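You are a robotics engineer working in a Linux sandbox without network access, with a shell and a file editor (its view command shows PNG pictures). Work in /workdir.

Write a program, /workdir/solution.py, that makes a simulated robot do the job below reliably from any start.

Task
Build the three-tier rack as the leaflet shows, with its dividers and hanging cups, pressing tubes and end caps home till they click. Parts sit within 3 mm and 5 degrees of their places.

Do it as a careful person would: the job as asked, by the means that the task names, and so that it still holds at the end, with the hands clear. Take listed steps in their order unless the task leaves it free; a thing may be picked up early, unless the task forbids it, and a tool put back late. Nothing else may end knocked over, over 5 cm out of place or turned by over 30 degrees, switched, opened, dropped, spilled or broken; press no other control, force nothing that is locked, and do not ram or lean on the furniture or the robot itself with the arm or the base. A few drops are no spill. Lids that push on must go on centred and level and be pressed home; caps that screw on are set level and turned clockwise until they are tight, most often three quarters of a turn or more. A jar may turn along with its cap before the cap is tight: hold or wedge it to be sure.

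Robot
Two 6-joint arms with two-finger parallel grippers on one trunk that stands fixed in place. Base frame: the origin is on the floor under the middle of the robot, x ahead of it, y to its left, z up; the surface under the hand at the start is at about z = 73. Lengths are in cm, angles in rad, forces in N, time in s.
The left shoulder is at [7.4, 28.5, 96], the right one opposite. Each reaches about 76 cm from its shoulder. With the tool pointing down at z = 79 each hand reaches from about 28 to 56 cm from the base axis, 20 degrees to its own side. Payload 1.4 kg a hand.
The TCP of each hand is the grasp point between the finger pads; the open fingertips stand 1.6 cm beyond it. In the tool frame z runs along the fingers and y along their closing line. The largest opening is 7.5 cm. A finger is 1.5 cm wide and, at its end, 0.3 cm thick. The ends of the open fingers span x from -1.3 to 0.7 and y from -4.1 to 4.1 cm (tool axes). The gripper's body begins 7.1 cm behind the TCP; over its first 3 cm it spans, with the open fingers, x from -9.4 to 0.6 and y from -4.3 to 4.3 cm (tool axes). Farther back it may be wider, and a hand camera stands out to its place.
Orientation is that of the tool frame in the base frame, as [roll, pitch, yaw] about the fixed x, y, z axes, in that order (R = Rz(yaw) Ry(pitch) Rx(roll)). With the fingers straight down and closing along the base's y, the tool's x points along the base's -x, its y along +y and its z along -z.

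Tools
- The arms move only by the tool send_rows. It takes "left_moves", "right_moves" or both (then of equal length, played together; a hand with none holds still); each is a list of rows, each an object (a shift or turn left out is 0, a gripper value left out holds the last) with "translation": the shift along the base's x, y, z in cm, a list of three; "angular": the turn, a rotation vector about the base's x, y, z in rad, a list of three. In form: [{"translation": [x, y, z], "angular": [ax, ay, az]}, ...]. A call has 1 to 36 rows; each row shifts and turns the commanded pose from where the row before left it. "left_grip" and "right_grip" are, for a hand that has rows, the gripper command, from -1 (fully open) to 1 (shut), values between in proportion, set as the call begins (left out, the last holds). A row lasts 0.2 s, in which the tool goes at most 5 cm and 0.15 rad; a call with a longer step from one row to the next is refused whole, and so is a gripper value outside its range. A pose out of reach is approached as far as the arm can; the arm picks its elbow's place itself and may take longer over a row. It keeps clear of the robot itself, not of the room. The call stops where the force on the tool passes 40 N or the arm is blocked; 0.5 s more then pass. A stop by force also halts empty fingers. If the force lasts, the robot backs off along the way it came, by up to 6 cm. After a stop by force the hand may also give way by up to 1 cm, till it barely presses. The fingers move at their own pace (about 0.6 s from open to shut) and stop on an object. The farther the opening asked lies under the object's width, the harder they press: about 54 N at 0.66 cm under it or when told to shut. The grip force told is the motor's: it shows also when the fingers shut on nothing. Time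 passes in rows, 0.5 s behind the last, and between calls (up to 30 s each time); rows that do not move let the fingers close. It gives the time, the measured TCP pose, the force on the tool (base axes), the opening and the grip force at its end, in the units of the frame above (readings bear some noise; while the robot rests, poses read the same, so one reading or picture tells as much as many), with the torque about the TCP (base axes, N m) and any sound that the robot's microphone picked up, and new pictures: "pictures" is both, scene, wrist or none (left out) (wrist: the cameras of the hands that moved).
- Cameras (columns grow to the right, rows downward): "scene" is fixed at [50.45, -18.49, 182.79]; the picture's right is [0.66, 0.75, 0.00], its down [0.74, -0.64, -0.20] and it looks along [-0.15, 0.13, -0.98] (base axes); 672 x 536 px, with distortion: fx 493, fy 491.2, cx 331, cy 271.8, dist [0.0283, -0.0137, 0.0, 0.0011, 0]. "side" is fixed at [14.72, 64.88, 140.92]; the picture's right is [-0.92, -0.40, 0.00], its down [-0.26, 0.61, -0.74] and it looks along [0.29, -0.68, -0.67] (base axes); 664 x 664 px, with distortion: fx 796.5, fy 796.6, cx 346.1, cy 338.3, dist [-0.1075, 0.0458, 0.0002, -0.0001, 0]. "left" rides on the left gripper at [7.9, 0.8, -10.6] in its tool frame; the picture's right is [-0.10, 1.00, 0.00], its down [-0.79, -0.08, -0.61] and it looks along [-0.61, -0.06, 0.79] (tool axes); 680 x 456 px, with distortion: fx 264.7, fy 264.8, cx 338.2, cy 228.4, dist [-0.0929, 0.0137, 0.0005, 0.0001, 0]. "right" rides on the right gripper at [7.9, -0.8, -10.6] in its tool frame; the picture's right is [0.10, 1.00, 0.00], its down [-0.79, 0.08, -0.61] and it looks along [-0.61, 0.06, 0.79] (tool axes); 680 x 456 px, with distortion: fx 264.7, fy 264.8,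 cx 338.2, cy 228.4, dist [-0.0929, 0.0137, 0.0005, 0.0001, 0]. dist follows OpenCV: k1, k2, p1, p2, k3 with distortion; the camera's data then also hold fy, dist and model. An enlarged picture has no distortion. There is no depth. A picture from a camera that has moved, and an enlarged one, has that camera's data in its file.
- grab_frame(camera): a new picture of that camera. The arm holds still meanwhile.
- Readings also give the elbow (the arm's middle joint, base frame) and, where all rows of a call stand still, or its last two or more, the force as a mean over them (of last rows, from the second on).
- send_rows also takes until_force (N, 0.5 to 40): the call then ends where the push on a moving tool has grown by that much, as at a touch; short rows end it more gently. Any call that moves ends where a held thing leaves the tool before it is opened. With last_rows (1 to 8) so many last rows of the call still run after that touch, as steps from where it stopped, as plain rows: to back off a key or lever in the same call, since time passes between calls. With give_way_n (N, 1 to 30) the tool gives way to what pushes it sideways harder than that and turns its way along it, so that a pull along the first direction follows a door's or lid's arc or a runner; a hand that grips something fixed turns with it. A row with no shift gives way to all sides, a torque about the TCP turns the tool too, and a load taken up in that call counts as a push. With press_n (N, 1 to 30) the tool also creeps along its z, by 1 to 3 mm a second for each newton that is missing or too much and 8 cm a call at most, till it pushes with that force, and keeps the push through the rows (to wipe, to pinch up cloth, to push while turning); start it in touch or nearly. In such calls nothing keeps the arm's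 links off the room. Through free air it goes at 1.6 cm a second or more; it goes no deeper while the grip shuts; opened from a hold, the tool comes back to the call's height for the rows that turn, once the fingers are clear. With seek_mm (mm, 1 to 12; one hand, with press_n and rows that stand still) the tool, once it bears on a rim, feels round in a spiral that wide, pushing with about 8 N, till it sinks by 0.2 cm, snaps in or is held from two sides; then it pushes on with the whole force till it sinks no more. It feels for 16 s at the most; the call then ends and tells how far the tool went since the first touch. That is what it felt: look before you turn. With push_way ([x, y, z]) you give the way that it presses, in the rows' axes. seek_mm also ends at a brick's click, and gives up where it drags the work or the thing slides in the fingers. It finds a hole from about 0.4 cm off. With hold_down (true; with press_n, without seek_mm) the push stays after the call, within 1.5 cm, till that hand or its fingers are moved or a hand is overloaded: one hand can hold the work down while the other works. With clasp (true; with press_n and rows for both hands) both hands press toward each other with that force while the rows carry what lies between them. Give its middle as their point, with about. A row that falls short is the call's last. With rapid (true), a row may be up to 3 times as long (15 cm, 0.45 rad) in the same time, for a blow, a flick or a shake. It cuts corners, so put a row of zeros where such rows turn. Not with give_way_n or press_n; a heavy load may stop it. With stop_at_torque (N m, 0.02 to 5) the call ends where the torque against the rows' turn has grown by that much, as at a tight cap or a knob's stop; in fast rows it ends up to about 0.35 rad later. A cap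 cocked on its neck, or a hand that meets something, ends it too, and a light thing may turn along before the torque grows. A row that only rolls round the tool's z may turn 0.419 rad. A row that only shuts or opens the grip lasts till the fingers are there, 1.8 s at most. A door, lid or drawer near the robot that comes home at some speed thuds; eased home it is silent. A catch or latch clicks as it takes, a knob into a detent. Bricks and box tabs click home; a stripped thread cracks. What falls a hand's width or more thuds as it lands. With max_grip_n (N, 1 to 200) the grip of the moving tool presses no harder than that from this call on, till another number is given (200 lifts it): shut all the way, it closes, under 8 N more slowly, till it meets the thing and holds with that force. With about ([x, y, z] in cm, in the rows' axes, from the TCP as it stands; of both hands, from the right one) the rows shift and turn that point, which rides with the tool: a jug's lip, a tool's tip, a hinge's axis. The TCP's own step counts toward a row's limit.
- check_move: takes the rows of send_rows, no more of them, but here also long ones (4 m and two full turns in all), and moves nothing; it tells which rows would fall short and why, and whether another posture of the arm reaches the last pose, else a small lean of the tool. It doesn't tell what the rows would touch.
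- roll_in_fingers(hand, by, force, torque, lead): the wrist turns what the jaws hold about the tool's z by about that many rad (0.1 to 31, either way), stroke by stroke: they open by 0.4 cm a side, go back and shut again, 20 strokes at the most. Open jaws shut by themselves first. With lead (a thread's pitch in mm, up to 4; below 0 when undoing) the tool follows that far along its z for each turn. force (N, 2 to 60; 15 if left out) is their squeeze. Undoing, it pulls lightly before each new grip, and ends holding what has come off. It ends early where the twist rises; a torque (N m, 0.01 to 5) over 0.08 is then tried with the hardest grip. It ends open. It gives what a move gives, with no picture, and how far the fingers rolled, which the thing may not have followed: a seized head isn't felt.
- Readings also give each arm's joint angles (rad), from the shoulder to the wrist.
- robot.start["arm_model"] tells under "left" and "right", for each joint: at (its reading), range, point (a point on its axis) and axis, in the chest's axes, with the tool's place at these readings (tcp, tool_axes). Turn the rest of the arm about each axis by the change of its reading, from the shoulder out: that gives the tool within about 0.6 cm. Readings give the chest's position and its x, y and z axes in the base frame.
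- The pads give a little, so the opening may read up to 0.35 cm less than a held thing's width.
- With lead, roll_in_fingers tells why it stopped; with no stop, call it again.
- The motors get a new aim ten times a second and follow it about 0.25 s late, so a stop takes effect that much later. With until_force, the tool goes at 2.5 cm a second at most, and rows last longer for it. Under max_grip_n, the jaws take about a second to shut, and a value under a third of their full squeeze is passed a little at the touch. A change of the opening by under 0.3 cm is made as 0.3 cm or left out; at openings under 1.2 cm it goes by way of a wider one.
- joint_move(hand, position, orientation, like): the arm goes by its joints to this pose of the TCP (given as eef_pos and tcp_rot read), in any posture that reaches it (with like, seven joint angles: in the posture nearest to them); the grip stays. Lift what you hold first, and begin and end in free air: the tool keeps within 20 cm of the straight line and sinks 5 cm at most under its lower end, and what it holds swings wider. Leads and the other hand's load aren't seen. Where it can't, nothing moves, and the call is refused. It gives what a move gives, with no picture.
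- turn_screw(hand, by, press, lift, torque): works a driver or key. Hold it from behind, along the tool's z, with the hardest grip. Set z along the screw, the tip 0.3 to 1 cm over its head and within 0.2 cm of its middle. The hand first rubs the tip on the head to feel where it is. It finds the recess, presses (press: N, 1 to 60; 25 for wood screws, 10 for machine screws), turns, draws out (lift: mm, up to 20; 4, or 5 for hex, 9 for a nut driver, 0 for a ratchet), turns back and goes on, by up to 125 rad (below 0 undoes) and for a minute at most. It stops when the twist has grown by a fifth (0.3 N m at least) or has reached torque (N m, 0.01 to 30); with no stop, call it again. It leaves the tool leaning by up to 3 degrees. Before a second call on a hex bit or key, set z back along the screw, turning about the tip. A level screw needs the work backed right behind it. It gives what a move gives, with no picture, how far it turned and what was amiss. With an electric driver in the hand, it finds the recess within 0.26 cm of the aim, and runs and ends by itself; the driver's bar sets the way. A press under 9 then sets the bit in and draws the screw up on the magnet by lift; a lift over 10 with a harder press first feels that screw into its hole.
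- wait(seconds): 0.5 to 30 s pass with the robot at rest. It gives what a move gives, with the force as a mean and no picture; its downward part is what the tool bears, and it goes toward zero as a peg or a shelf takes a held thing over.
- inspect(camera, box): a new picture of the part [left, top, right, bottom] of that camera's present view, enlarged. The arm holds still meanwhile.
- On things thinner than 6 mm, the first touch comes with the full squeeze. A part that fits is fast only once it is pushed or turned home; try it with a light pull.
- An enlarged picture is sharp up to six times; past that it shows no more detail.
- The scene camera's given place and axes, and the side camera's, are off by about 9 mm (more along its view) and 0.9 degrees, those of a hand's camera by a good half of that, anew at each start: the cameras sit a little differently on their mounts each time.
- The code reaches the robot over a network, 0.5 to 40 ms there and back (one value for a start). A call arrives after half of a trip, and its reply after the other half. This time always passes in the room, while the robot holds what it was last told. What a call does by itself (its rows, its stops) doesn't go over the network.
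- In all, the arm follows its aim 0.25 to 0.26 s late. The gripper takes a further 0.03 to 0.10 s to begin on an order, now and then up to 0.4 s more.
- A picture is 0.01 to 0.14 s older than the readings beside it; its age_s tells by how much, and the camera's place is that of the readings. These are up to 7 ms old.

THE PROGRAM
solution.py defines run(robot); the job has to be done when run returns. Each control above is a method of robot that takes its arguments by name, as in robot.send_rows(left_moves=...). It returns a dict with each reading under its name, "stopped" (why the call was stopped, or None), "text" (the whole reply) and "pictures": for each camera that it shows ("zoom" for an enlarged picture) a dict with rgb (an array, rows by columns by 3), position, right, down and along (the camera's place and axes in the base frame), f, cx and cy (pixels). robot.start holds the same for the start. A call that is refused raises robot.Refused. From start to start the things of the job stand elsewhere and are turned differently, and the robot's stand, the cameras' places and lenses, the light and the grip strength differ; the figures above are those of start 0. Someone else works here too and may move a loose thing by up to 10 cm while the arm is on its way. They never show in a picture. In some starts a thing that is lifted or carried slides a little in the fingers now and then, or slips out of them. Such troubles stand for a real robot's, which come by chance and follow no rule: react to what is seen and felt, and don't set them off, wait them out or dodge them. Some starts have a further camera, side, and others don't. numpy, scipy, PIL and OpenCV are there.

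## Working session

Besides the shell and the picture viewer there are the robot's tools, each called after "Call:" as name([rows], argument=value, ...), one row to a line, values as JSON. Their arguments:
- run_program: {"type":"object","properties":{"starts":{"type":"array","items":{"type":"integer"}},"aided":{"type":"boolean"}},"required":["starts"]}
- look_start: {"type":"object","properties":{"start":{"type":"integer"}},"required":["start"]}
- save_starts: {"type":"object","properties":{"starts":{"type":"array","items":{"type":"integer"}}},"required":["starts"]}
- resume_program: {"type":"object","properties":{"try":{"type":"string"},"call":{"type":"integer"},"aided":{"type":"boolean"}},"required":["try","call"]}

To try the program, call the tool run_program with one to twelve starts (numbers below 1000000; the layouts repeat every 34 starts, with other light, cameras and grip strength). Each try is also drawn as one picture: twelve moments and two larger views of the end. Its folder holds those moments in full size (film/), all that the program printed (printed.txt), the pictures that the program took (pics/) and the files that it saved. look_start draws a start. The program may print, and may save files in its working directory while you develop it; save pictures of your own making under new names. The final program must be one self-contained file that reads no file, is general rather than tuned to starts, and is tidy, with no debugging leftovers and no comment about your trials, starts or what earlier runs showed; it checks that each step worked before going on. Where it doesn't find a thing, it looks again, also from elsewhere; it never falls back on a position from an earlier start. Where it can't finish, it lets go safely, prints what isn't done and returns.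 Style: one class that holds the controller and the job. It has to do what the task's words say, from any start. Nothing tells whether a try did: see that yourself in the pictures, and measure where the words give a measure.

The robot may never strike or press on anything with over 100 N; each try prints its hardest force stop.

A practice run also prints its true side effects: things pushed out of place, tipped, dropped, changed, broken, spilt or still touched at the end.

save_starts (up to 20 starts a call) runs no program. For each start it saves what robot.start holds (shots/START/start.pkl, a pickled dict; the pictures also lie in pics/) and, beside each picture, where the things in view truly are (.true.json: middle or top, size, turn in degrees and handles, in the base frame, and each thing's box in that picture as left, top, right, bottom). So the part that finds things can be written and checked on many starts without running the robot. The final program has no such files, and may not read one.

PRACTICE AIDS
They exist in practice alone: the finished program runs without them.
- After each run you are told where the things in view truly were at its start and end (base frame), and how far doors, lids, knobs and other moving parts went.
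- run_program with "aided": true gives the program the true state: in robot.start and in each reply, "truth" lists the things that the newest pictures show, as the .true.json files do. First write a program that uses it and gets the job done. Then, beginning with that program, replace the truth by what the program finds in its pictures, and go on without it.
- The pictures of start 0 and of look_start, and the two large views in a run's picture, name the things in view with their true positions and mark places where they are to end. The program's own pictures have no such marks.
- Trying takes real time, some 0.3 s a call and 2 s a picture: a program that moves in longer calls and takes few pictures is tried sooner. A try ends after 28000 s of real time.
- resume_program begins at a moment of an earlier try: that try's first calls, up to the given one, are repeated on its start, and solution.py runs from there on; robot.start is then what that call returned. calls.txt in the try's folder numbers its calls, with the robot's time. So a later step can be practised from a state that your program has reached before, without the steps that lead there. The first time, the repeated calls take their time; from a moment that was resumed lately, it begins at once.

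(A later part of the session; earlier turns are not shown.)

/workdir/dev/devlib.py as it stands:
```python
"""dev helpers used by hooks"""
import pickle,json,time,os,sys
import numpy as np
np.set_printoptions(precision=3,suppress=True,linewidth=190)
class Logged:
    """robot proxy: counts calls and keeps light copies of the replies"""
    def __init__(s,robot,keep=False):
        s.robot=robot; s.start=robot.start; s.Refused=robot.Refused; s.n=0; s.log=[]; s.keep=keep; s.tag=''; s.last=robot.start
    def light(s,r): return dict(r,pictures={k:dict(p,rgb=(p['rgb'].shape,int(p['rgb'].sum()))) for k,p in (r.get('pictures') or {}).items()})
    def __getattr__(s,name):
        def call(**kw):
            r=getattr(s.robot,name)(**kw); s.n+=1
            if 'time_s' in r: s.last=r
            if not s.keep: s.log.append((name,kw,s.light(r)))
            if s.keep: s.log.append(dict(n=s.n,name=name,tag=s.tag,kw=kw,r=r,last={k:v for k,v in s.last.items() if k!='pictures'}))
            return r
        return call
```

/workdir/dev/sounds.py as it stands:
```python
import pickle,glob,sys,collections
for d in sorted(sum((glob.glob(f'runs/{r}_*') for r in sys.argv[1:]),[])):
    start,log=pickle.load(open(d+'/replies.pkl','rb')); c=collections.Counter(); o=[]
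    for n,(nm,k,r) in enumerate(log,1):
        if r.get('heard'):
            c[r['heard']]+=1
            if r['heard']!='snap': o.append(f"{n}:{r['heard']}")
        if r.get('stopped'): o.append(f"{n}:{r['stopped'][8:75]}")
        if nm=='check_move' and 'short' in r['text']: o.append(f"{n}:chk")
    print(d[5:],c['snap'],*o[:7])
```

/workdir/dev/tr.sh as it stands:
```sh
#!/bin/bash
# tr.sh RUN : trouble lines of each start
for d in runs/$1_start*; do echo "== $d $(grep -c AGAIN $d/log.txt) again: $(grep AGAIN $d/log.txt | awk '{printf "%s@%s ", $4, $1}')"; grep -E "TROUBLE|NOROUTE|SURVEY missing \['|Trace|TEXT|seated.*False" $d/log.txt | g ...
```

Call:
run_program(starts=[133,137,144,504,508,507,522,525,535,501,513,530])

```text
start 133: the program ran to its end; ended at 1036 s after 749 calls; force stops 0; side effects: none; picture: runs/029_start133/film.png
truly, at the start (base frame, cm): cream rack tray middle [41.4, -8.3, 75.4], turned 46.0 degrees; green rack tray middle [26.5, 23.0, 75.4], turned -90.0 degrees; pink rack tray middle [26.5, -35.0, 75.4], turned -90.0 degrees; yellow tray divider middle [40.5, 29.9, 76.2], turned -90.0 degrees; yellow tray divider middle [40.5, 25.3, 76.2], turned -90.0 degrees; yellow tray divider middle [40.5, 20.7, 76.2], turned -90.0 degrees; yellow tray divider middle [40.5, 16.1, 76.2], turned -90.0 degrees; purple hanging cup middle [53.0, 7.0, 76.0], turned -158.0 degrees; purple hanging cup middle [23.8, -16.9, 76.0], turned -96.0 degrees; long white tube middle [51.0, 29.9, 80.2], turned -90.0 degrees; long white tube middle [51.0, 25.3, 80.2], turned -90.0 degrees; long white tube middle [51.0, 20.7, 80.2], turned -90.0 degrees; long white tube middle [51.0, 16.1, 80.2], turned -90.0 degrees; short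 blue tube middle [51.0, -28.1, 79.0], turned -90.0 degrees; short blue tube middle [51.0, -32.7, 79.0], turned -90.0 degrees; short blue tube middle [51.0, -37.3, 79.0], turned -90.0 degrees
truly, at the end (base frame, cm): cream rack tray middle [33.7, -2.2, 75.4], turned 90.0 degrees; green rack tray middle [33.7, -2.1, 89.0], turned -90.0 degrees; pink rack tray middle [33.7, -2.2, 100.1], turned 90.0 degrees; yellow tray divider middle [33.7, -2.2, 100.7], turned -90.0 degrees; yellow tray divider middle [33.7, -2.1, 89.6], turned -90.0 degrees; yellow tray divider middle [33.7, -4.9, 76.0], turned -90.0 degrees; yellow tray divider middle [33.7, 0.5, 76.0], turned -90.0 degrees; purple hanging cup middle [26.8, 1.8, 99.7], turned -90.0 degrees; purple hanging cup middle [26.8, -6.2, 99.7], turned -90.0 degrees; long white tube middle [29.7, 6.8, 82.1], turned 180.0 degrees; long white tube middle [37.7, 6.8, 82.1], turned -121.0 degrees; long white tube middle [29.6, -11.1, 82.1], turned -105.0 degrees; long white tube middle [37.6, -11.1, 82.1], turned 135.0 degrees; short blue tube middle [37.7, 6.8, 94.4], turned 30.0 degrees; short blue tube middle [29.7, 6.8, 94.4], turned 14.0 degrees; short blue tube middle [37.7, -11.1, 94.4], turned -15.0 degrees

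start 137: the program ran to its end; ended at 1253 s after 965 calls; force stops 0; side effects: none; picture: runs/029_start137/film.png
truly, at the start (base frame, cm): cream rack tray middle [46.5, 3.0, 75.4], turned 78.0 degrees; green rack tray middle [26.5, 28.0, 75.4], turned -90.0 degrees; pink rack tray middle [27.8, -25.1, 75.4], turned -66.0 degrees; yellow tray divider middle [40.5, 34.9, 76.2], turned -90.0 degrees; yellow tray divider middle [40.5, 30.3, 76.2], turned -90.0 degrees; yellow tray divider middle [40.5, 25.7, 76.2], turned -90.0 degrees; yellow tray divider middle [40.5, 21.1, 76.2], turned -90.0 degrees; purple hanging cup middle [26.3, 11.5, 76.0], turned -85.0 degrees; purple hanging cup middle [29.8, -0.3, 76.0], turned 84.0 degrees; long white tube middle [51.0, 34.9, 80.2], turned -90.0 degrees; long white tube middle [51.0, 30.3, 80.2], turned -90.0 degrees; long white tube middle [51.0, 25.7, 80.2], turned -90.0 degrees; long white tube middle [51.0, 21.1, 80.2], turned -90.0 degrees; short blue tube middle [51.0, -23.1, 79.0], turned -90.0 degrees; short blue tube middle [51.0, -27.7, 79.0], turned -90.0 degrees; short blue tube middle [51.0, -32.3, 79.0], turned -90.0 degrees
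truly, at the end (base frame, cm): cream rack tray middle [35.2, -1.1, 75.4], turned 93.0 degrees; green rack tray middle [35.2, -1.1, 89.0], turned 93.0 degrees; pink rack tray middle [35.1, -1.1, 100.1], turned 93.0 degrees; yellow tray divider middle [35.2, -1.2, 100.7], turned -87.0 degrees; yellow tray divider middle [35.2, -1.1, 89.6], turned -87.0 degrees; yellow tray divider middle [35.1, 1.6, 76.0], turned -87.0 degrees; yellow tray divider middle [35.4, -3.8, 76.0], turned -87.0 degrees; purple hanging cup middle [28.1, 2.5, 99.7], turned -87.0 degrees; purple hanging cup middle [28.4, -5.4, 99.7], turned -87.0 degrees; long white tube middle [30.8, 7.6, 82.1], turned 152.0 degrees; long white tube middle [38.8, 8.0, 82.1], turned 92.0 degrees; long white tube middle [31.6, -10.3, 82.1], turned 108.0 degrees; long white tube middle [39.6, -9.9, 82.1], turned -73.0 degrees; short blue tube middle [38.8, 8.0, 94.4], turned 33.0 degrees; short blue tube middle [30.8, 7.6, 94.4], turned 32.0 degrees; short blue tube middle [39.6, -9.9, 94.4], turned -13.0 degrees

start 144: the program ran to its end; ended at 1189 s after 908 calls; force stops 0; side effects: none; picture: runs/029_start144/film.png
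truly, at the start (base frame, cm): cream rack tray middle [44.9, 4.9, 75.4], turned -90.0 degrees; green rack tray middle [30.1, 36.4, 75.4], turned 76.0 degrees; pink rack tray middle [30.3, -29.3, 75.4], turned 85.0 degrees; yellow tray divider middle [45.4, 40.8, 76.2], turned -90.0 degrees; yellow tray divider middle [45.4, 36.2, 76.2], turned -90.0 degrees; yellow tray divider middle [45.4, 31.6, 76.2], turned -90.0 degrees; yellow tray divider middle [45.4, 27.0, 76.2], turned -90.0 degrees; purple hanging cup middle [31.9, 13.8, 76.0], turned 75.0 degrees; purple hanging cup middle [25.3, -2.3, 76.0], turned -15.0 degrees; long white tube middle [55.9, 40.8, 80.2], turned -90.0 degrees; long white tube middle [55.9, 36.2, 80.2], turned -90.0 degrees; long white tube middle [55.9, 31.6, 80.2], turned -90.0 degrees; long white tube middle [55.9, 27.0, 80.2], turned -90.0 degrees; short blue tube middle [55.9, -17.2, 79.0], turned -90.0 degrees; short blue tube middle [55.9, -21.8, 79.0], turned -90.0 degrees; short blue tube middle [55.9, -26.4, 79.0], turned -90.0 degrees
truly, at the end (base frame, cm): cream rack tray middle [34.0, -0.6, 75.4], turned -89.0 degrees; green rack tray middle [34.0, -0.6, 89.0], turned 91.0 degrees; pink rack tray middle [34.0, -0.6, 100.1], turned 91.0 degrees; yellow tray divider middle [34.0, -0.6, 100.7], turned -89.0 degrees; yellow tray divider middle [34.1, -0.6, 89.6], turned -89.0 degrees; yellow tray divider middle [34.1, -3.3, 76.0], turned -89.0 degrees; yellow tray divider middle [34.0, 2.1, 76.0], turned -89.0 degrees; purple hanging cup middle [27.2, -4.7, 99.7], turned -89.0 degrees; purple hanging cup middle [27.1, 3.3, 99.7], turned -89.0 degrees; long white tube middle [29.9, 8.3, 82.1], turned -179.0 degrees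; long white tube middle [37.9, 8.4, 82.1], turned 121.0 degrees; long white tube middle [30.2, -9.6, 82.1], turned 121.0 degrees; long white tube middle [38.2, -9.5, 82.1], turned 121.0 degrees; short blue tube middle [37.9, 8.4, 94.4], turned 61.0 degrees; short blue tube middle [29.9, 8.3, 94.4], turned -1.0 degrees; short blue tube middle [38.1, -9.5, 94.4], turned -30.0 degrees

start 504: the program ran to its end; ended at 1028 s after 735 calls; force stops 0; side effects: none; picture: runs/029_start504/film.png
truly, at the start (base frame, cm): cream rack tray middle [45.8, 15.5, 75.4], turned 13.0 degrees; green rack tray middle [26.1, 38.6, 75.4], turned -89.0 degrees; pink rack tray middle [27.4, -26.6, 75.4], turned 90.0 degrees; yellow tray divider middle [40.1, 45.6, 76.2], turned -89.0 degrees; yellow tray divider middle [40.1, 41.0, 76.2], turned -89.0 degrees; yellow tray divider middle [40.1, 36.4, 76.2], turned -89.0 degrees; yellow tray divider middle [40.2, 31.8, 76.2], turned -89.0 degrees; purple hanging cup middle [19.6, 17.8, 76.0], turned 86.0 degrees; purple hanging cup middle [26.3, -2.0, 76.0], turned -92.0 degrees; long white tube middle [50.6, 45.7, 80.2], turned -89.0 degrees; long white tube middle [50.6, 41.1, 80.2], turned -89.0 degrees; long white tube middle [50.6, 36.5, 80.2], turned -89.0 degrees; long white tube middle [50.7, 31.9, 80.2], turned -89.0 degrees; short blue tube middle [51.1, -12.3, 79.0], turned -89.0 degrees; short blue tube middle [51.1, -16.9, 79.0], turned -89.0 degrees; short blue tube middle [51.2, -21.5, 79.0], turned -89.0 degrees
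truly, at the end (base frame, cm): cream rack tray middle [32.3, 3.1, 75.4], turned 91.0 degrees; green rack tray middle [32.3, 3.1, 89.0], turned -89.0 degrees; pink rack tray middle [32.3, 3.0, 100.1], turned 91.0 degrees; yellow tray divider middle [32.3, 3.0, 100.7], turned -89.0 degrees; yellow tray divider middle [32.3, 3.0, 89.6], turned -89.0 degrees; yellow tray divider middle [32.3, 0.4, 76.0], turned -89.0 degrees; yellow tray divider middle [32.3, 5.7, 76.0], turned -89.0 degrees; purple hanging cup middle [25.5, -1.0, 99.7], turned -89.0 degrees; purple hanging cup middle [25.3, 6.9, 99.7], turned -89.0 degrees; long white tube middle [28.1, 11.9, 82.1], turned -180.0 degrees; long white tube middle [36.1, 12.1, 82.1], turned 106.0 degrees; long white tube middle [28.4, -5.9, 82.1], turned 106.0 degrees; long white tube middle [36.4, -5.8, 82.1], turned 106.0 degrees; short blue tube middle [36.1, 12.1, 94.4], turned -89.0 degrees; short blue tube middle [28.1, 11.9, 94.4], turned -119.0 degrees; short blue tube middle [36.4, -5.8, 94.4], turned -29.0 degrees

start 508: the program ran to its end; ended at 1028 s after 744 calls; force stops 0; side effects: none; picture: runs/029_start508/film.png
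truly, at the start (base frame, cm): cream rack tray middle [43.9, 11.5, 75.4], turned 9.0 degrees; green rack tray middle [26.9, 38.2, 75.4], turned -89.0 degrees; pink rack tray middle [27.5, -19.8, 75.4], turned -89.0 degrees; yellow tray divider middle [40.8, 45.2, 76.2], turned -89.0 degrees; yellow tray divider middle [40.9, 40.6, 76.2], turned -89.0 degrees; yellow tray divider middle [40.9, 36.0, 76.2], turned -89.0 degrees; yellow tray divider middle [41.0, 31.4, 76.2], turned -89.0 degrees; purple hanging cup middle [25.9, 12.4, 76.0], turned -88.0 degrees; purple hanging cup middle [42.1, -3.4, 76.0], turned -34.0 degrees; long white tube middle [51.3, 45.3, 80.2], turned -89.0 degrees; long white tube middle [51.4, 40.7, 80.2], turned -89.0 degrees; long white tube middle [51.4, 36.1, 80.2], turned -89.0 degrees; long white tube middle [51.5, 31.5, 80.2], turned -89.0 degrees; short blue tube middle [52.0, -12.7, 79.0], turned -89.0 degrees; short blue tube middle [52.0, -17.3, 79.0], turned -89.0 degrees; short blue tube middle [52.1, -21.9, 79.0], turned -89.0 degrees
truly, at the end (base frame, cm): cream rack tray middle [34.2, 4.7, 75.4], turned 90.0 degrees; green rack tray middle [34.2, 4.8, 89.0], turned 90.0 degrees; pink rack tray middle [34.2, 4.8, 100.1], turned -90.0 degrees; yellow tray divider middle [34.2, 4.7, 100.7], turned -90.0 degrees; yellow tray divider middle [34.1, 4.8, 89.6], turned -90.0 degrees; yellow tray divider middle [34.2, 7.5, 76.0], turned -90.0 degrees; yellow tray divider middle [34.2, 2.0, 76.0], turned -89.0 degrees; purple hanging cup middle [27.3, 0.7, 99.7], turned -90.0 degrees; purple hanging cup middle [27.3, 8.9, 99.7], turned -90.0 degrees; long white tube middle [30.1, 13.7, 82.1], turned 150.0 degrees; long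 white tube middle [38.1, 13.7, 82.1], turned 90.0 degrees; long white tube middle [30.2, -4.2, 82.1], turned 75.0 degrees; long white tube middle [38.2, -4.2, 82.1], turned 90.0 degrees; short blue tube middle [38.1, 13.7, 94.4], turned -90.0 degrees; short blue tube middle [30.1, 13.7, 94.4], turned -120.0 degrees; short blue tube middle [38.2, -4.2, 94.4], turned -15.0 degrees

start 507: the program ran to its end; ended at 1046 s after 757 calls; force stops 0; side effects: none; picture: runs/029_start507/film.png
truly, at the start (base frame, cm): cream rack tray middle [41.4, -8.3, 75.4], turned 46.0 degrees; green rack tray middle [26.5, 23.0, 75.4], turned -90.0 degrees; pink rack tray middle [26.5, -35.0, 75.4], turned -90.0 degrees; yellow tray divider middle [40.5, 29.9, 76.2], turned -90.0 degrees; yellow tray divider middle [40.5, 25.3, 76.2], turned -90.0 degrees; yellow tray divider middle [40.5, 20.7, 76.2], turned -90.0 degrees; yellow tray divider middle [40.5, 16.1, 76.2], turned -90.0 degrees; purple hanging cup middle [53.0, 7.0, 76.0], turned -158.0 degrees; purple hanging cup middle [23.8, -16.9, 76.0], turned -96.0 degrees; long white tube middle [51.0, 29.9, 80.2], turned -90.0 degrees; long white tube middle [51.0, 25.3, 80.2], turned -90.0 degrees; long white tube middle [51.0, 20.7, 80.2], turned -90.0 degrees; long white tube middle [51.0, 16.1, 80.2], turned -90.0 degrees; short blue tube middle [51.0, -28.1, 79.0], turned -90.0 degrees; short blue tube middle [51.0, -32.7, 79.0], turned -90.0 degrees; short blue tube middle [51.0, -37.3, 79.0], turned -90.0 degrees
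truly, at the end (base frame, cm): cream rack tray middle [33.7, -1.1, 75.4], turned 89.0 degrees; green rack tray middle [33.7, -1.2, 89.0], turned -91.0 degrees; pink rack tray middle [33.7, -1.2, 100.1], turned 89.0 degrees; yellow tray divider middle [33.7, -1.2, 100.7], turned -91.0 degrees; yellow tray divider middle [33.7, -1.1, 89.6], turned -91.0 degrees; yellow tray divider middle [33.6, -3.8, 76.0], turned -91.0 degrees; yellow tray divider middle [33.7, 1.5, 76.0], turned -91.0 degrees; purple hanging cup middle [26.8, -5.0, 99.7], turned -91.0 degrees; purple hanging cup middle [26.9, 2.9, 99.7], turned -91.0 degrees; long white tube middle [29.8, 7.9, 82.1], turned 179.0 degrees; long white tube middle [37.8, 7.7, 82.1], turned -106.0 degrees; long white tube middle [29.5, -10.0, 82.1], turned -106.0 degrees; long white tube middle [37.5, -10.2, 82.1], turned -61.0 degrees; short blue tube middle [37.8, 7.7, 94.4], turned 29.0 degrees; short blue tube middle [29.8, 7.8, 94.4], turned 14.0 degrees; short blue tube middle [37.6, -10.2, 94.4], turned -15.0 degrees

start 522: the program ran to its end; ended at 1123 s after 810 calls; force stops 0; side effects: none; picture: runs/029_start522/film.png
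truly, at the start (base frame, cm): cream rack tray middle [43.5, 2.6, 75.4], turned 141.0 degrees; green rack tray middle [26.5, 28.0, 75.4], turned -90.0 degrees; pink rack tray middle [26.3, -25.6, 75.4], turned 79.0 degrees; yellow tray divider middle [40.5, 34.9, 76.2], turned -90.0 degrees; yellow tray divider middle [40.5, 30.3, 76.2], turned -90.0 degrees; yellow tray divider middle [40.5, 25.7, 76.2], turned -90.0 degrees; yellow tray divider middle [40.5, 21.1, 76.2], turned -90.0 degrees; purple hanging cup middle [23.3, 10.9, 76.0], turned 109.0 degrees; purple hanging cup middle [27.0, -1.9, 76.0], turned 75.0 degrees; long white tube middle [51.0, 34.9, 80.2], turned -90.0 degrees; long white tube middle [51.0, 30.3, 80.2], turned -90.0 degrees; long white tube middle [51.0, 25.7, 80.2], turned -90.0 degrees; long white tube middle [51.0, 21.1, 80.2], turned -90.0 degrees; short blue tube middle [51.0, -23.1, 79.0], turned -90.0 degrees; short blue tube middle [51.0, -27.7, 79.0], turned -90.0 degrees; short blue tube middle [51.0, -32.3, 79.0], turned -90.0 degrees
truly, at the end (base frame, cm): cream rack tray middle [33.5, -0.4, 75.4], turned 91.0 degrees; green rack tray middle [33.5, -0.4, 89.0], turned 91.0 degrees; pink rack tray middle [33.5, -0.5, 100.1], turned 91.0 degrees; yellow tray divider middle [33.5, -0.5, 100.7], turned -89.0 degrees; yellow tray divider middle [33.6, -0.4, 89.6], turned -89.0 degrees; yellow tray divider middle [33.5, 2.3, 76.0], turned -89.0 degrees; yellow tray divider middle [33.6, -3.1, 76.0], turned -89.0 degrees; purple hanging cup middle [26.5, 3.6, 99.7], turned -89.0 degrees; purple hanging cup middle [26.7, -4.5, 99.7], turned -89.0 degrees; long white tube middle [29.4, 8.5, 82.1], turned 151.0 degrees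; long white tube middle [37.4, 8.6, 82.1], turned 90.0 degrees; long white tube middle [29.6, -9.4, 82.1], turned -119.0 degrees; long white tube middle [37.6, -9.3, 82.1], turned -59.0 degrees; short blue tube middle [37.4, 8.6, 94.4], turned 31.0 degrees; short blue tube middle [29.4, 8.5, 94.4], turned 16.0 degrees; short blue tube middle [37.6, -9.3, 94.4], turned -13.0 degrees

start 525: the program ran to its end; ended at 1112 s after 845 calls; force stops 0; side effects: none; picture: runs/029_start525/film.png
truly, at the start (base frame, cm): cream rack tray middle [40.0, -6.0, 75.4], turned -90.0 degrees; green rack tray middle [26.5, 23.0, 75.4], turned -90.0 degrees; pink rack tray middle [26.5, -35.0, 75.4], turned -90.0 degrees; yellow tray divider middle [40.5, 29.9, 76.2], turned -90.0 degrees; yellow tray divider middle [40.5, 25.3, 76.2], turned -90.0 degrees; yellow tray divider middle [40.5, 20.7, 76.2], turned -90.0 degrees; yellow tray divider middle [40.5, 16.1, 76.2], turned -90.0 degrees; purple hanging cup middle [49.5, 6.5, 76.0], turned -106.0 degrees; purple hanging cup middle [29.8, -6.6, 76.0], turned 134.0 degrees; long white tube middle [51.0, 29.9, 80.2], turned -90.0 degrees; long white tube middle [51.0, 25.3, 80.2], turned -90.0 degrees; long white tube middle [51.0, 20.7, 80.2], turned -90.0 degrees; long white tube middle [51.0, 16.1, 80.2], turned -90.0 degrees; short blue tube middle [51.0, -28.1, 79.0], turned -90.0 degrees; short blue tube middle [51.0, -32.7, 79.0], turned -90.0 degrees; short blue tube middle [51.0, -37.3, 79.0], turned -90.0 degrees
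truly, at the end (base frame, cm): cream rack tray middle [33.7, -1.9, 75.4], turned -91.0 degrees; green rack tray middle [33.7, -1.9, 89.0], turned -91.0 degrees; pink rack tray middle [33.6, -1.9, 100.1], turned 89.0 degrees; yellow tray divider middle [33.6, -1.9, 100.7], turned -91.0 degrees; yellow tray divider middle [33.6, -1.9, 89.6], turned -91.0 degrees; yellow tray divider middle [33.7, -4.6, 76.0], turned -91.0 degrees; yellow tray divider middle [33.7, 0.8, 76.0], turned -91.0 degrees; purple hanging cup middle [26.7, -5.7, 99.7], turned -91.0 degrees; purple hanging cup middle [26.8, 2.2, 99.7], turned -91.0 degrees; long white tube middle [29.9, 7.1, 82.1], turned 179.0 degrees; long white tube middle [37.9, 7.0, 82.1], turned -121.0 degrees; long white tube middle [29.5, -10.8, 82.1], turned -107.0 degrees; long white tube middle [37.5, -10.9, 82.1], turned 134.0 degrees; short blue tube middle [37.8, 7.0, 94.4], turned 29.0 degrees; short blue tube middle [29.8, 7.1, 94.4], turned 14.0 degrees; short blue tube middle [37.5, -10.9, 94.4], turned -16.0 degrees

start 535: the program ran to its end; ended at 1153 s after 872 calls; force stops 0; side effects: none; picture: runs/029_start535/film.png
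truly, at the start (base frame, cm): cream rack tray middle [42.0, -8.9, 75.4], turned 84.0 degrees; green rack tray middle [31.3, 22.7, 75.4], turned -89.0 degrees; pink rack tray middle [31.0, -43.7, 75.4], turned -62.0 degrees; yellow tray divider middle [45.2, 29.7, 76.2], turned -89.0 degrees; yellow tray divider middle [45.3, 25.1, 76.2], turned -89.0 degrees; yellow tray divider middle [45.3, 20.5, 76.2], turned -89.0 degrees; yellow tray divider middle [45.4, 15.9, 76.2], turned -89.0 degrees; purple hanging cup middle [29.7, 8.1, 76.0], turned 102.0 degrees; purple hanging cup middle [26.5, -7.1, 76.0], turned 44.0 degrees; long white tube middle [55.7, 29.8, 80.2], turned -89.0 degrees; long white tube middle [55.8, 25.2, 80.2], turned -89.0 degrees; long white tube middle [55.8, 20.6, 80.2], turned -89.0 degrees; long white tube middle [55.9, 16.0, 80.2], turned -89.0 degrees; short blue tube middle [56.4, -28.1, 79.0], turned -89.0 degrees; short blue tube middle [56.4, -32.7, 79.0], turned -89.0 degrees; short blue tube middle [56.5, -37.3, 79.0], turned -89.0 degrees
truly, at the end (base frame, cm): cream rack tray middle [34.0, -1.2, 75.4], turned 89.0 degrees; green rack tray middle [34.0, -1.2, 89.0], turned -91.0 degrees; pink rack tray middle [34.0, -1.2, 100.1], turned -91.0 degrees; yellow tray divider middle [34.0, -1.2, 100.7], turned -91.0 degrees; yellow tray divider middle [33.9, -1.2, 89.6], turned -91.0 degrees; yellow tray divider middle [33.9, -4.0, 76.0], turned -91.0 degrees; yellow tray divider middle [34.0, 1.4, 76.0], turned -91.0 degrees; purple hanging cup middle [27.0, -5.1, 99.7], turned -91.0 degrees; purple hanging cup middle [27.1, 2.9, 99.7], turned -91.0 degrees; long white tube middle [30.1, 7.8, 82.1], turned 179.0 degrees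; long white tube middle [38.1, 7.7, 82.1], turned 119.0 degrees; long white tube middle [29.8, -10.1, 82.1], turned 134.0 degrees; long white tube middle [37.8, -10.2, 82.1], turned 134.0 degrees; short blue tube middle [38.1, 7.7, 94.4], turned 14.0 degrees; short blue tube middle [30.1, 7.8, 94.4], turned -2.0 degrees; short blue tube middle [37.8, -10.2, 94.4], turned -16.0 degrees

start 501: the program ran to its end; ended at 1078 s after 793 calls; force stops 0; side effects: none; picture: runs/029_start501/film.png
truly, at the start (base frame, cm): cream rack tray middle [42.0, -8.9, 75.4], turned 84.0 degrees; green rack tray middle [31.3, 22.7, 75.4], turned -89.0 degrees; pink rack tray middle [31.0, -43.7, 75.4], turned -62.0 degrees; yellow tray divider middle [45.2, 29.7, 76.2], turned -89.0 degrees; yellow tray divider middle [45.3, 25.1, 76.2], turned -89.0 degrees; yellow tray divider middle [45.3, 20.5, 76.2], turned -89.0 degrees; yellow tray divider middle [45.4, 15.9, 76.2], turned -89.0 degrees; purple hanging cup middle [29.7, 8.1, 76.0], turned 102.0 degrees; purple hanging cup middle [26.5, -7.1, 76.0], turned 44.0 degrees; long white tube middle [55.7, 29.8, 80.2], turned -89.0 degrees; long white tube middle [55.8, 25.2, 80.2], turned -89.0 degrees; long white tube middle [55.8, 20.6, 80.2], turned -89.0 degrees; long white tube middle [55.9, 16.0, 80.2], turned -89.0 degrees; short blue tube middle [56.4, -28.1, 79.0], turned -89.0 degrees; short blue tube middle [56.4, -32.7, 79.0], turned -89.0 degrees; short blue tube middle [56.5, -37.3, 79.0], turned -89.0 degrees
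truly, at the end (base frame, cm): cream rack tray middle [33.5, -0.2, 75.4], turned 90.0 degrees; green rack tray middle [33.5, -0.2, 89.0], turned -90.0 degrees; pink rack tray middle [33.4, -0.3, 100.1], turned -90.0 degrees; yellow tray divider middle [33.5, -0.2, 100.7], turned -90.0 degrees; yellow tray divider middle [33.4, -0.2, 89.6], turned -90.0 degrees; yellow tray divider middle [33.5, -3.0, 76.0], turned -90.0 degrees; yellow tray divider middle [33.5, 2.4, 76.0], turned -90.0 degrees; purple hanging cup middle [26.5, -4.1, 99.7], turned -90.0 degrees; purple hanging cup middle [26.6, 3.8, 99.7], turned -90.0 degrees; long white tube middle [29.5, 8.8, 82.1], turned 179.0 degrees; long white tube middle [37.5, 8.7, 82.1], turned 119.0 degrees; long white tube middle [29.4, -9.1, 82.1], turned 136.0 degrees; long white tube middle [37.4, -9.2, 82.1], turned 134.0 degrees; short blue tube middle [37.5, 8.7, 94.4], turned 59.0 degrees; short blue tube middle [29.5, 8.7, 94.4], turned 14.0 degrees; short blue tube middle [37.4, -9.2, 94.4], turned -14.0 degrees

start 513: the program ran to its end; ended at 1126 s after 797 calls; force stops 0; side effects: none; picture: runs/029_start513/film.png
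truly, at the start (base frame, cm): cream rack tray middle [46.3, 12.9, 75.4], turned 123.0 degrees; green rack tray middle [36.5, 37.3, 75.4], turned -89.0 degrees; pink rack tray middle [37.1, -20.7, 75.4], turned -89.0 degrees; yellow tray divider middle [50.5, 44.4, 76.2], turned -89.0 degrees; yellow tray divider middle [50.5, 39.8, 76.2], turned -89.0 degrees; yellow tray divider middle [50.5, 35.2, 76.2], turned -89.0 degrees; yellow tray divider middle [50.6, 30.6, 76.2], turned -89.0 degrees; purple hanging cup middle [31.0, 17.8, 76.0], turned 77.0 degrees; purple hanging cup middle [33.2, -5.9, 76.0], turned 93.0 degrees; long white tube middle [60.9, 44.5, 80.2], turned -89.0 degrees; long white tube middle [61.0, 39.9, 80.2], turned -89.0 degrees; long white tube middle [61.0, 35.3, 80.2], turned -89.0 degrees; long white tube middle [61.1, 30.7, 80.2], turned -89.0 degrees; short blue tube middle [61.5, -13.5, 79.0], turned -89.0 degrees; short blue tube middle [61.6, -18.1, 79.0], turned -89.0 degrees; short blue tube middle [61.6, -22.7, 79.0], turned -89.0 degrees
truly, at the end (base frame, cm): cream rack tray middle [36.9, 3.5, 75.4], turned 89.0 degrees; green rack tray middle [36.9, 3.5, 89.0], turned -91.0 degrees; pink rack tray middle [36.9, 3.5, 100.1], turned -91.0 degrees; yellow tray divider middle [36.9, 3.5, 100.7], turned -91.0 degrees; yellow tray divider middle [36.9, 3.5, 89.6], turned -91.0 degrees; yellow tray divider middle [36.9, 0.8, 76.0], turned -91.0 degrees; yellow tray divider middle [36.9, 6.2, 76.0], turned -91.0 degrees; purple hanging cup middle [30.1, 7.5, 99.7], turned -91.0 degrees; purple hanging cup middle [30.0, -0.4, 99.7], turned -91.0 degrees; long white tube middle [33.1, 12.5, 82.1], turned 179.0 degrees; long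 white tube middle [41.1, 12.4, 82.1], turned 164.0 degrees; long white tube middle [32.8, -5.4, 82.1], turned 149.0 degrees; long white tube middle [40.8, -5.5, 82.1], turned 164.0 degrees; short blue tube middle [41.1, 12.3, 94.4], turned -46.0 degrees; short blue tube middle [33.1, 12.5, 94.4], turned 14.0 degrees; short blue tube middle [40.8, -5.6, 94.4], turned -46.0 degrees

start 530: the program ran to its end; ended at 1177 s after 833 calls; force stops 0; side effects: none; picture: runs/029_start530/film.png
truly, at the start (base frame, cm): cream rack tray middle [45.0, 10.6, 75.4], turned -162.0 degrees; green rack tray middle [23.7, 35.5, 75.4], turned -83.0 degrees; pink rack tray middle [26.4, -28.2, 75.4], turned -74.0 degrees; yellow tray divider middle [40.5, 39.9, 76.2], turned -90.0 degrees; yellow tray divider middle [40.5, 35.3, 76.2], turned -90.0 degrees; yellow tray divider middle [40.5, 30.7, 76.2], turned -90.0 degrees; yellow tray divider middle [40.5, 26.1, 76.2], turned -90.0 degrees; purple hanging cup middle [26.0, 12.8, 76.0], turned 116.0 degrees; purple hanging cup middle [23.0, 5.0, 76.0], turned 99.0 degrees; long white tube middle [51.0, 39.9, 80.2], turned -90.0 degrees; long white tube middle [51.0, 35.3, 80.2], turned -90.0 degrees; long white tube middle [51.0, 30.7, 80.2], turned -90.0 degrees; long white tube middle [51.0, 26.1, 80.2], turned -90.0 degrees; short blue tube middle [51.0, -18.1, 79.0], turned -90.0 degrees; short blue tube middle [51.0, -22.7, 79.0], turned -90.0 degrees; short blue tube middle [51.0, -27.3, 79.0], turned -90.0 degrees
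truly, at the end (base frame, cm): cream rack tray middle [33.8, -0.3, 75.4], turned 90.0 degrees; green rack tray middle [33.8, -0.3, 89.0], turned 90.0 degrees; pink rack tray middle [33.8, -0.2, 100.1], turned 90.0 degrees; yellow tray divider middle [33.8, -0.2, 100.7], turned -90.0 degrees; yellow tray divider middle [33.8, -0.2, 89.6], turned -90.0 degrees; yellow tray divider middle [33.8, -3.0, 76.0], turned -90.0 degrees; yellow tray divider middle [33.8, 2.4, 76.0], turned -90.0 degrees; purple hanging cup middle [26.9, 3.8, 99.7], turned -90.0 degrees; purple hanging cup middle [26.9, -4.3, 99.7], turned -90.0 degrees; long white tube middle [29.8, 8.7, 82.1], turned 180.0 degrees; long white tube middle [37.8, 8.7, 82.1], turned 105.0 degrees; long white tube middle [29.8, -9.2, 82.1], turned 105.0 degrees; long white tube middle [37.8, -9.2, 82.1], turned -74.0 degrees; short blue tube middle [37.8, 8.7, 94.4], turned 0.0 degrees; short blue tube middle [29.8, 8.7, 94.4], turned -150.0 degrees; short blue tube middle [37.8, -9.2, 94.4], turned -15.0 degrees
```

```bash
cd /workdir; mkdir -p bak/src_029; cp dev/src/*.py bak/src_029/; dev/tr.sh 029 200 12; python3 dev/sounds.py 029
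```

```text
== runs/029_start133 0 again: 
 652   881   TEXT stops so far: 1
== runs/029_start137 9 again: white@219 white@233 white@284 white@303 white@353 white@368 white@388 white@402 white@419 
 420   493 TROUBLE the white tube does not go in
 638   784 TROUBLE no grasp takes the pink tray to its place
 748   948   TEXT stops so far: 1
 754   956 TROUBLE the fingers missed the cap
 755   957   TEXT stops so far: 1
 777   988 TROUBLE the cap does not show in the fingers
 778   990   TEXT stops so far: 1
== runs/029_start144 3 again: white@288 white@342 white@361 
 751   984   TEXT stops so far: 1
== runs/029_start501 0 again: 
 662   884   TEXT stops so far: 1
== runs/029_start504 0 again: 
== runs/029_start507 1 again: white@287 
== runs/029_start508 1 again: blue@380 
  51    62 TROUBLE the cup is not where it was
== runs/029_start513 0 again: 
  92   107 TROUBLE no grasp takes the cap to its place
 615   862 TROUBLE the cap is not where it was
== runs/029_start522 0 again: 
 484   673 TROUBLE the blue tube does not show in the fingers
== runs/029_start525 0 again: 
== runs/029_start530 1 again: blue@505 
  95   126 TROUBLE the left arm was stopped (out of reach)
== runs/029_start535 1 again: white@323 
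 718   925 TROUBLE the fingers missed the cap
 723   929 TROUBLE the cap is not where it was
 758   981   TEXT stops so far: 1
029_start133 12 651:in row 4 (right hand): the arm was blocked; the commanded pose is n
029_start137 12 747:in row 4 (right hand): the arm was blocked (hand on something outsi
029_start144 12 750:in row 4 (right hand): the arm was blocked; the commanded pose is n
029_start501 12 661:in row 4 (right hand): the arm was blocked (hand on something outsi
029_start504 12
029_start507 12
029_start508 12
029_start513 12
029_start522 12
029_start525 12
029_start530 12
029_start535 12 757:in row 4 (right hand): the arm was blocked (hand on something outsi
```

```bash
cd /workdir; cat dev/build.sh; wc -l dev/src/*.py; grep -n "self.note(" dev/src/*.py; cat dev/hooks.py; cat dev/devhooks.py | head -120
```

```text
#!/bin/bash
# build.sh [final]
cd /workdir; cat dev/src/*.py > dev/main.py
if [ "$1" = final ]; then cp dev/main.py solution.py; else cat dev/main.py dev/hooks.py > solution.py; fi
  259 dev/src/a_geom.py
  253 dev/src/b_vis.py
   93 dev/src/c_arm.py
  108 dev/src/d_parts.py
  460 dev/src/e_core.py
  207 dev/src/f_find.py
  461 dev/src/g_job.py
 1841 total
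dev/src/f_find.py:92:        self.note("locate", part.name, spot, fit.quality, float(surplus / area), np.array([f[0].quality + f[2] / most for f in fits]))
dev/src/f_find.py:120:        self.note("unpack", scores)
dev/src/g_job.py:265:                self.note("REGRIP", arm.load.name)
dev/src/g_job.py:289:            self.note("AGAIN", part.name, drift)
dev/src/g_job.py:316:                self.note("seated", part.name, eyes[0].name, self.where(part.parent)[1, 0] * np.array([seat[0, 3], off * seat[0, 0]]), gap(seat, part.local)[0][1:])
dev/src/g_job.py:366:                self.note("TROUBLE", error)


import sys; sys.path.insert(0,'/workdir/dev')
from devlib import *
import devhooks
def run(robot): devhooks.run(robot,globals())
"""dev: logging subclass and truth-based start"""
import os,json,time,pickle,traceback,numpy as np,cv2
from devlib import Logged
def run(robot,G):
    globals().update({k:v for k,v in G.items() if not k.startswith('__') and k!='run'})
    R=Logged(robot); out=open('log.txt','w',buffering=1); FAKE=type(robot).__name__=='Fake'; os.makedirs('ov',exist_ok=True)
    def L(*a): print('%4d %5.0f'%(R.n,R.last['time_s']),*[np.round(x,3) if isinstance(x,(float,np.ndarray)) else x for x in a],file=out)
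    class Dev(RackBuilder):
        def note(s,*a): L(*a)
        def fit(s,view,part,*a,**k):
            f=super().fit(view,part,*a,**k)
            if f is None: L('   fit',view.eye.name,part.name,None); return f
            x=twist(inv(s.relative(part,view.eye)[0])@f.T)
            L('   fit'+'W'*bool(a),view.eye.name,part.name,'n',len(f.found),'q %.2f s %.1f blur %.1f'%(f.quality,f.surprise,f.blur),x)
            if not hasattr(view,'ov'): view.ov=(255*(view.rgb[...,::-1]/255.)**.75).astype(np.uint8)
            for p,ok in zip(project(view,apply(f.T,f.line.points)),f.found): cv2.circle(view.ov,tuple(np.round(p*8).astype(int)),6,(0,255,0) if ok else (0,0,255),-1,cv2.LINE_AA,3)
            cv2.imwrite('ov/%04d.jpg'%R.n,view.ov,[1,80]); return f
        def look(s,eye,*parts,**k):
            return [True]*len(parts) if FAKE else super().look(eye,*parts,**k)
        def glide(s,arm,*p,**k):
            m=super().glide(arm,*p,**k); L('  glide',arm.name,'miss',m,'F',np.round(s.reading[arm.name+'_wrist_force']),'dq',np.round(1e3*(arm.aim-arm.q))); return m
        def push(s,arm,T,point,force):
            super().push(arm,T,point,force); r=s.reading
            L('  push',norm(force),'at',gap(T,s.where(arm))[0],'z',s.where(arm)[2,3],'F',np.round(r[arm.name+'_wrist_force']),{k:r[k] for k in r if k not in robot.start and 'mean' not in k and 'allow' not in k})
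        def grip(s,arm,w):
            super().grip(arm,w)
            if FAKE and w==0: robot.w[arm.name]=arm.width=s.want
            L('  grip',arm.name,w,'->',arm.width,s.reading[arm.name+'_gripper_force'])
        def pick(s,m):
            T=s.where(m.part)@m.start; s.want=m.width; L('PICK',m.part.name,m.arm.name,T[:3,3],'z',T[:3,2],'strain',float(strain(m.arm,inverse(m.arm,T))),'cost',m.cost,'w',m.width,'to',twist(m.goal)); super().pick(m)
        def insert(s,arm,base,seat):
            T=s.where(base)@seat@inv(arm.load.local); L('INSERT',arm.load.name,arm.name,T[:3,3],'z',T[:3,2],'strain',float(strain(arm,inverse(arm,T)))); super().insert(arm,base,seat)
        def send(s,arm,*a,**k):
            try: super().send(arm,*a,**k)
            finally:
                t=s.reading['text']
                for l in t.split('\n'):
                    if l and l.split(':')[0] not in robot.start and 'mean' not in l and 'allow' not in l.split(':')[0]: L('  TEXT',l[:200])
        def route(s,arm,goal):
            r=super().route(arm,goal)
            if r is None:
                ends=np.array([arm.q+arm.bias,goal]); ob=s.obstacles(arm); names=[p.name for p in s.parts+[s.table] if p.parent is not arm]+['trunk']+['fence']*len(s.fences)+['arm']*4
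                rs=np.array([s.room(arm,ends,s.bulk(arm),[o]) for o in ob]); L('  NOROUTE',arm.name,[(names[i],round(float(rs[i,k]),2)) for k,i in enumerate(rs.argmin(0))],ends[0].round(1),ends[1].round(1),strain(arm,ends))
            return r
        def shows_seated(s,*a): return FAKE or super().shows_seated(*a)
        def go_home(s,*a):
            r=super().go_home(*a); s.clicked|=FAKE; return True if FAKE else r
        def survey(s):
            if not FAKE:
                super().survey(); L('SURVEY missing',[p.name for p in s.missing]); pickle.dump([(p.name,s.where(p),p.parent and p.parent.name) for p in s.parts+[s.table]],open('survey.pkl','wb')); return
            n=int(os.getcwd().split('start')[-1].split('_')[0]); rng=np.random.default_rng(n); n%=34
            for a in s.arms[::-1]: s.park(a)
            things=json.load(open(f'/workdir/shots/{n}/pics/000_scene.true.json'))['things']
            w=np.array([t['centre'] for t in things if 'white' in t['name']]); yaw=[t['yaw'] for t in things if 'white' in t['name']][0]
            W=pose((*w.mean(0)[:2],TABLE),(np.radians(yaw+90))*UP); s.put(s.table,None,W@pose((-14,-28,0)),np.zeros(6))
            s.fences=[fence(pose((MAT[0]+.5,0,0),(0,30*DEG,0)),(0,-70,0),(20,70,31)),fence(np.eye(4),(-16,MAT[1]+4,0),(34,90,10))]
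            def new(name,parent,T):
                p=[p for p in s.missing if p.name==name][0]; s.put(p,parent,inv(s.where(parent))@T,IN_HOLDER); s.found(p); return p
            for t in things:
                k=t['name'].split(); name=k[0]+' tray' if k[1]=='rack' else 'cup' if k[-1]=='cup' else None
                if name: new(name,s.table,pose((*t['centre'][:2],TABLE),np.radians(t['yaw'])*UP)@pose(-s.kit[name][2]['shape'].centre*(1,1,0)))
            for name,h,off in (('divider','divider holder',(-10.5,0,0)),('white tube','holder',(0,0,0)),('blue tube','holder',(0,-58,0)),('cap','holder',(-10.5,-58,0))):
                H=new(h,s.table,W@pose(off))
                for k,slot in enumerate(H.slots):
                    while name=='cap' and k in(0,3):
                        T=s.where(H)@pose((rng.uniform(-5,5),np.sign(k-1)*rng.uniform(9,14),0),rng.uniform(0,7)*UP)@s.kit[name][2]['rest']
                        if clearance(apply(T,s.kit[name][2]['skin']),[(s.where(p),p.shape) for p in s.parts]).min()>.15: new(name,s.table,T); L('lying',twist(inv(s.where(H))@T)); break
                    else: new(name,H,s.where(H)@slot)
    try: Dev(R).run()
    except Exception as e:
        L(traceback.format_exc()); print('ERR',str(e)[:100])
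    L('cpu',time.process_time())
    if not FAKE: pickle.dump((R.light(robot.start),R.log),open('replies.pkl','wb'))
```

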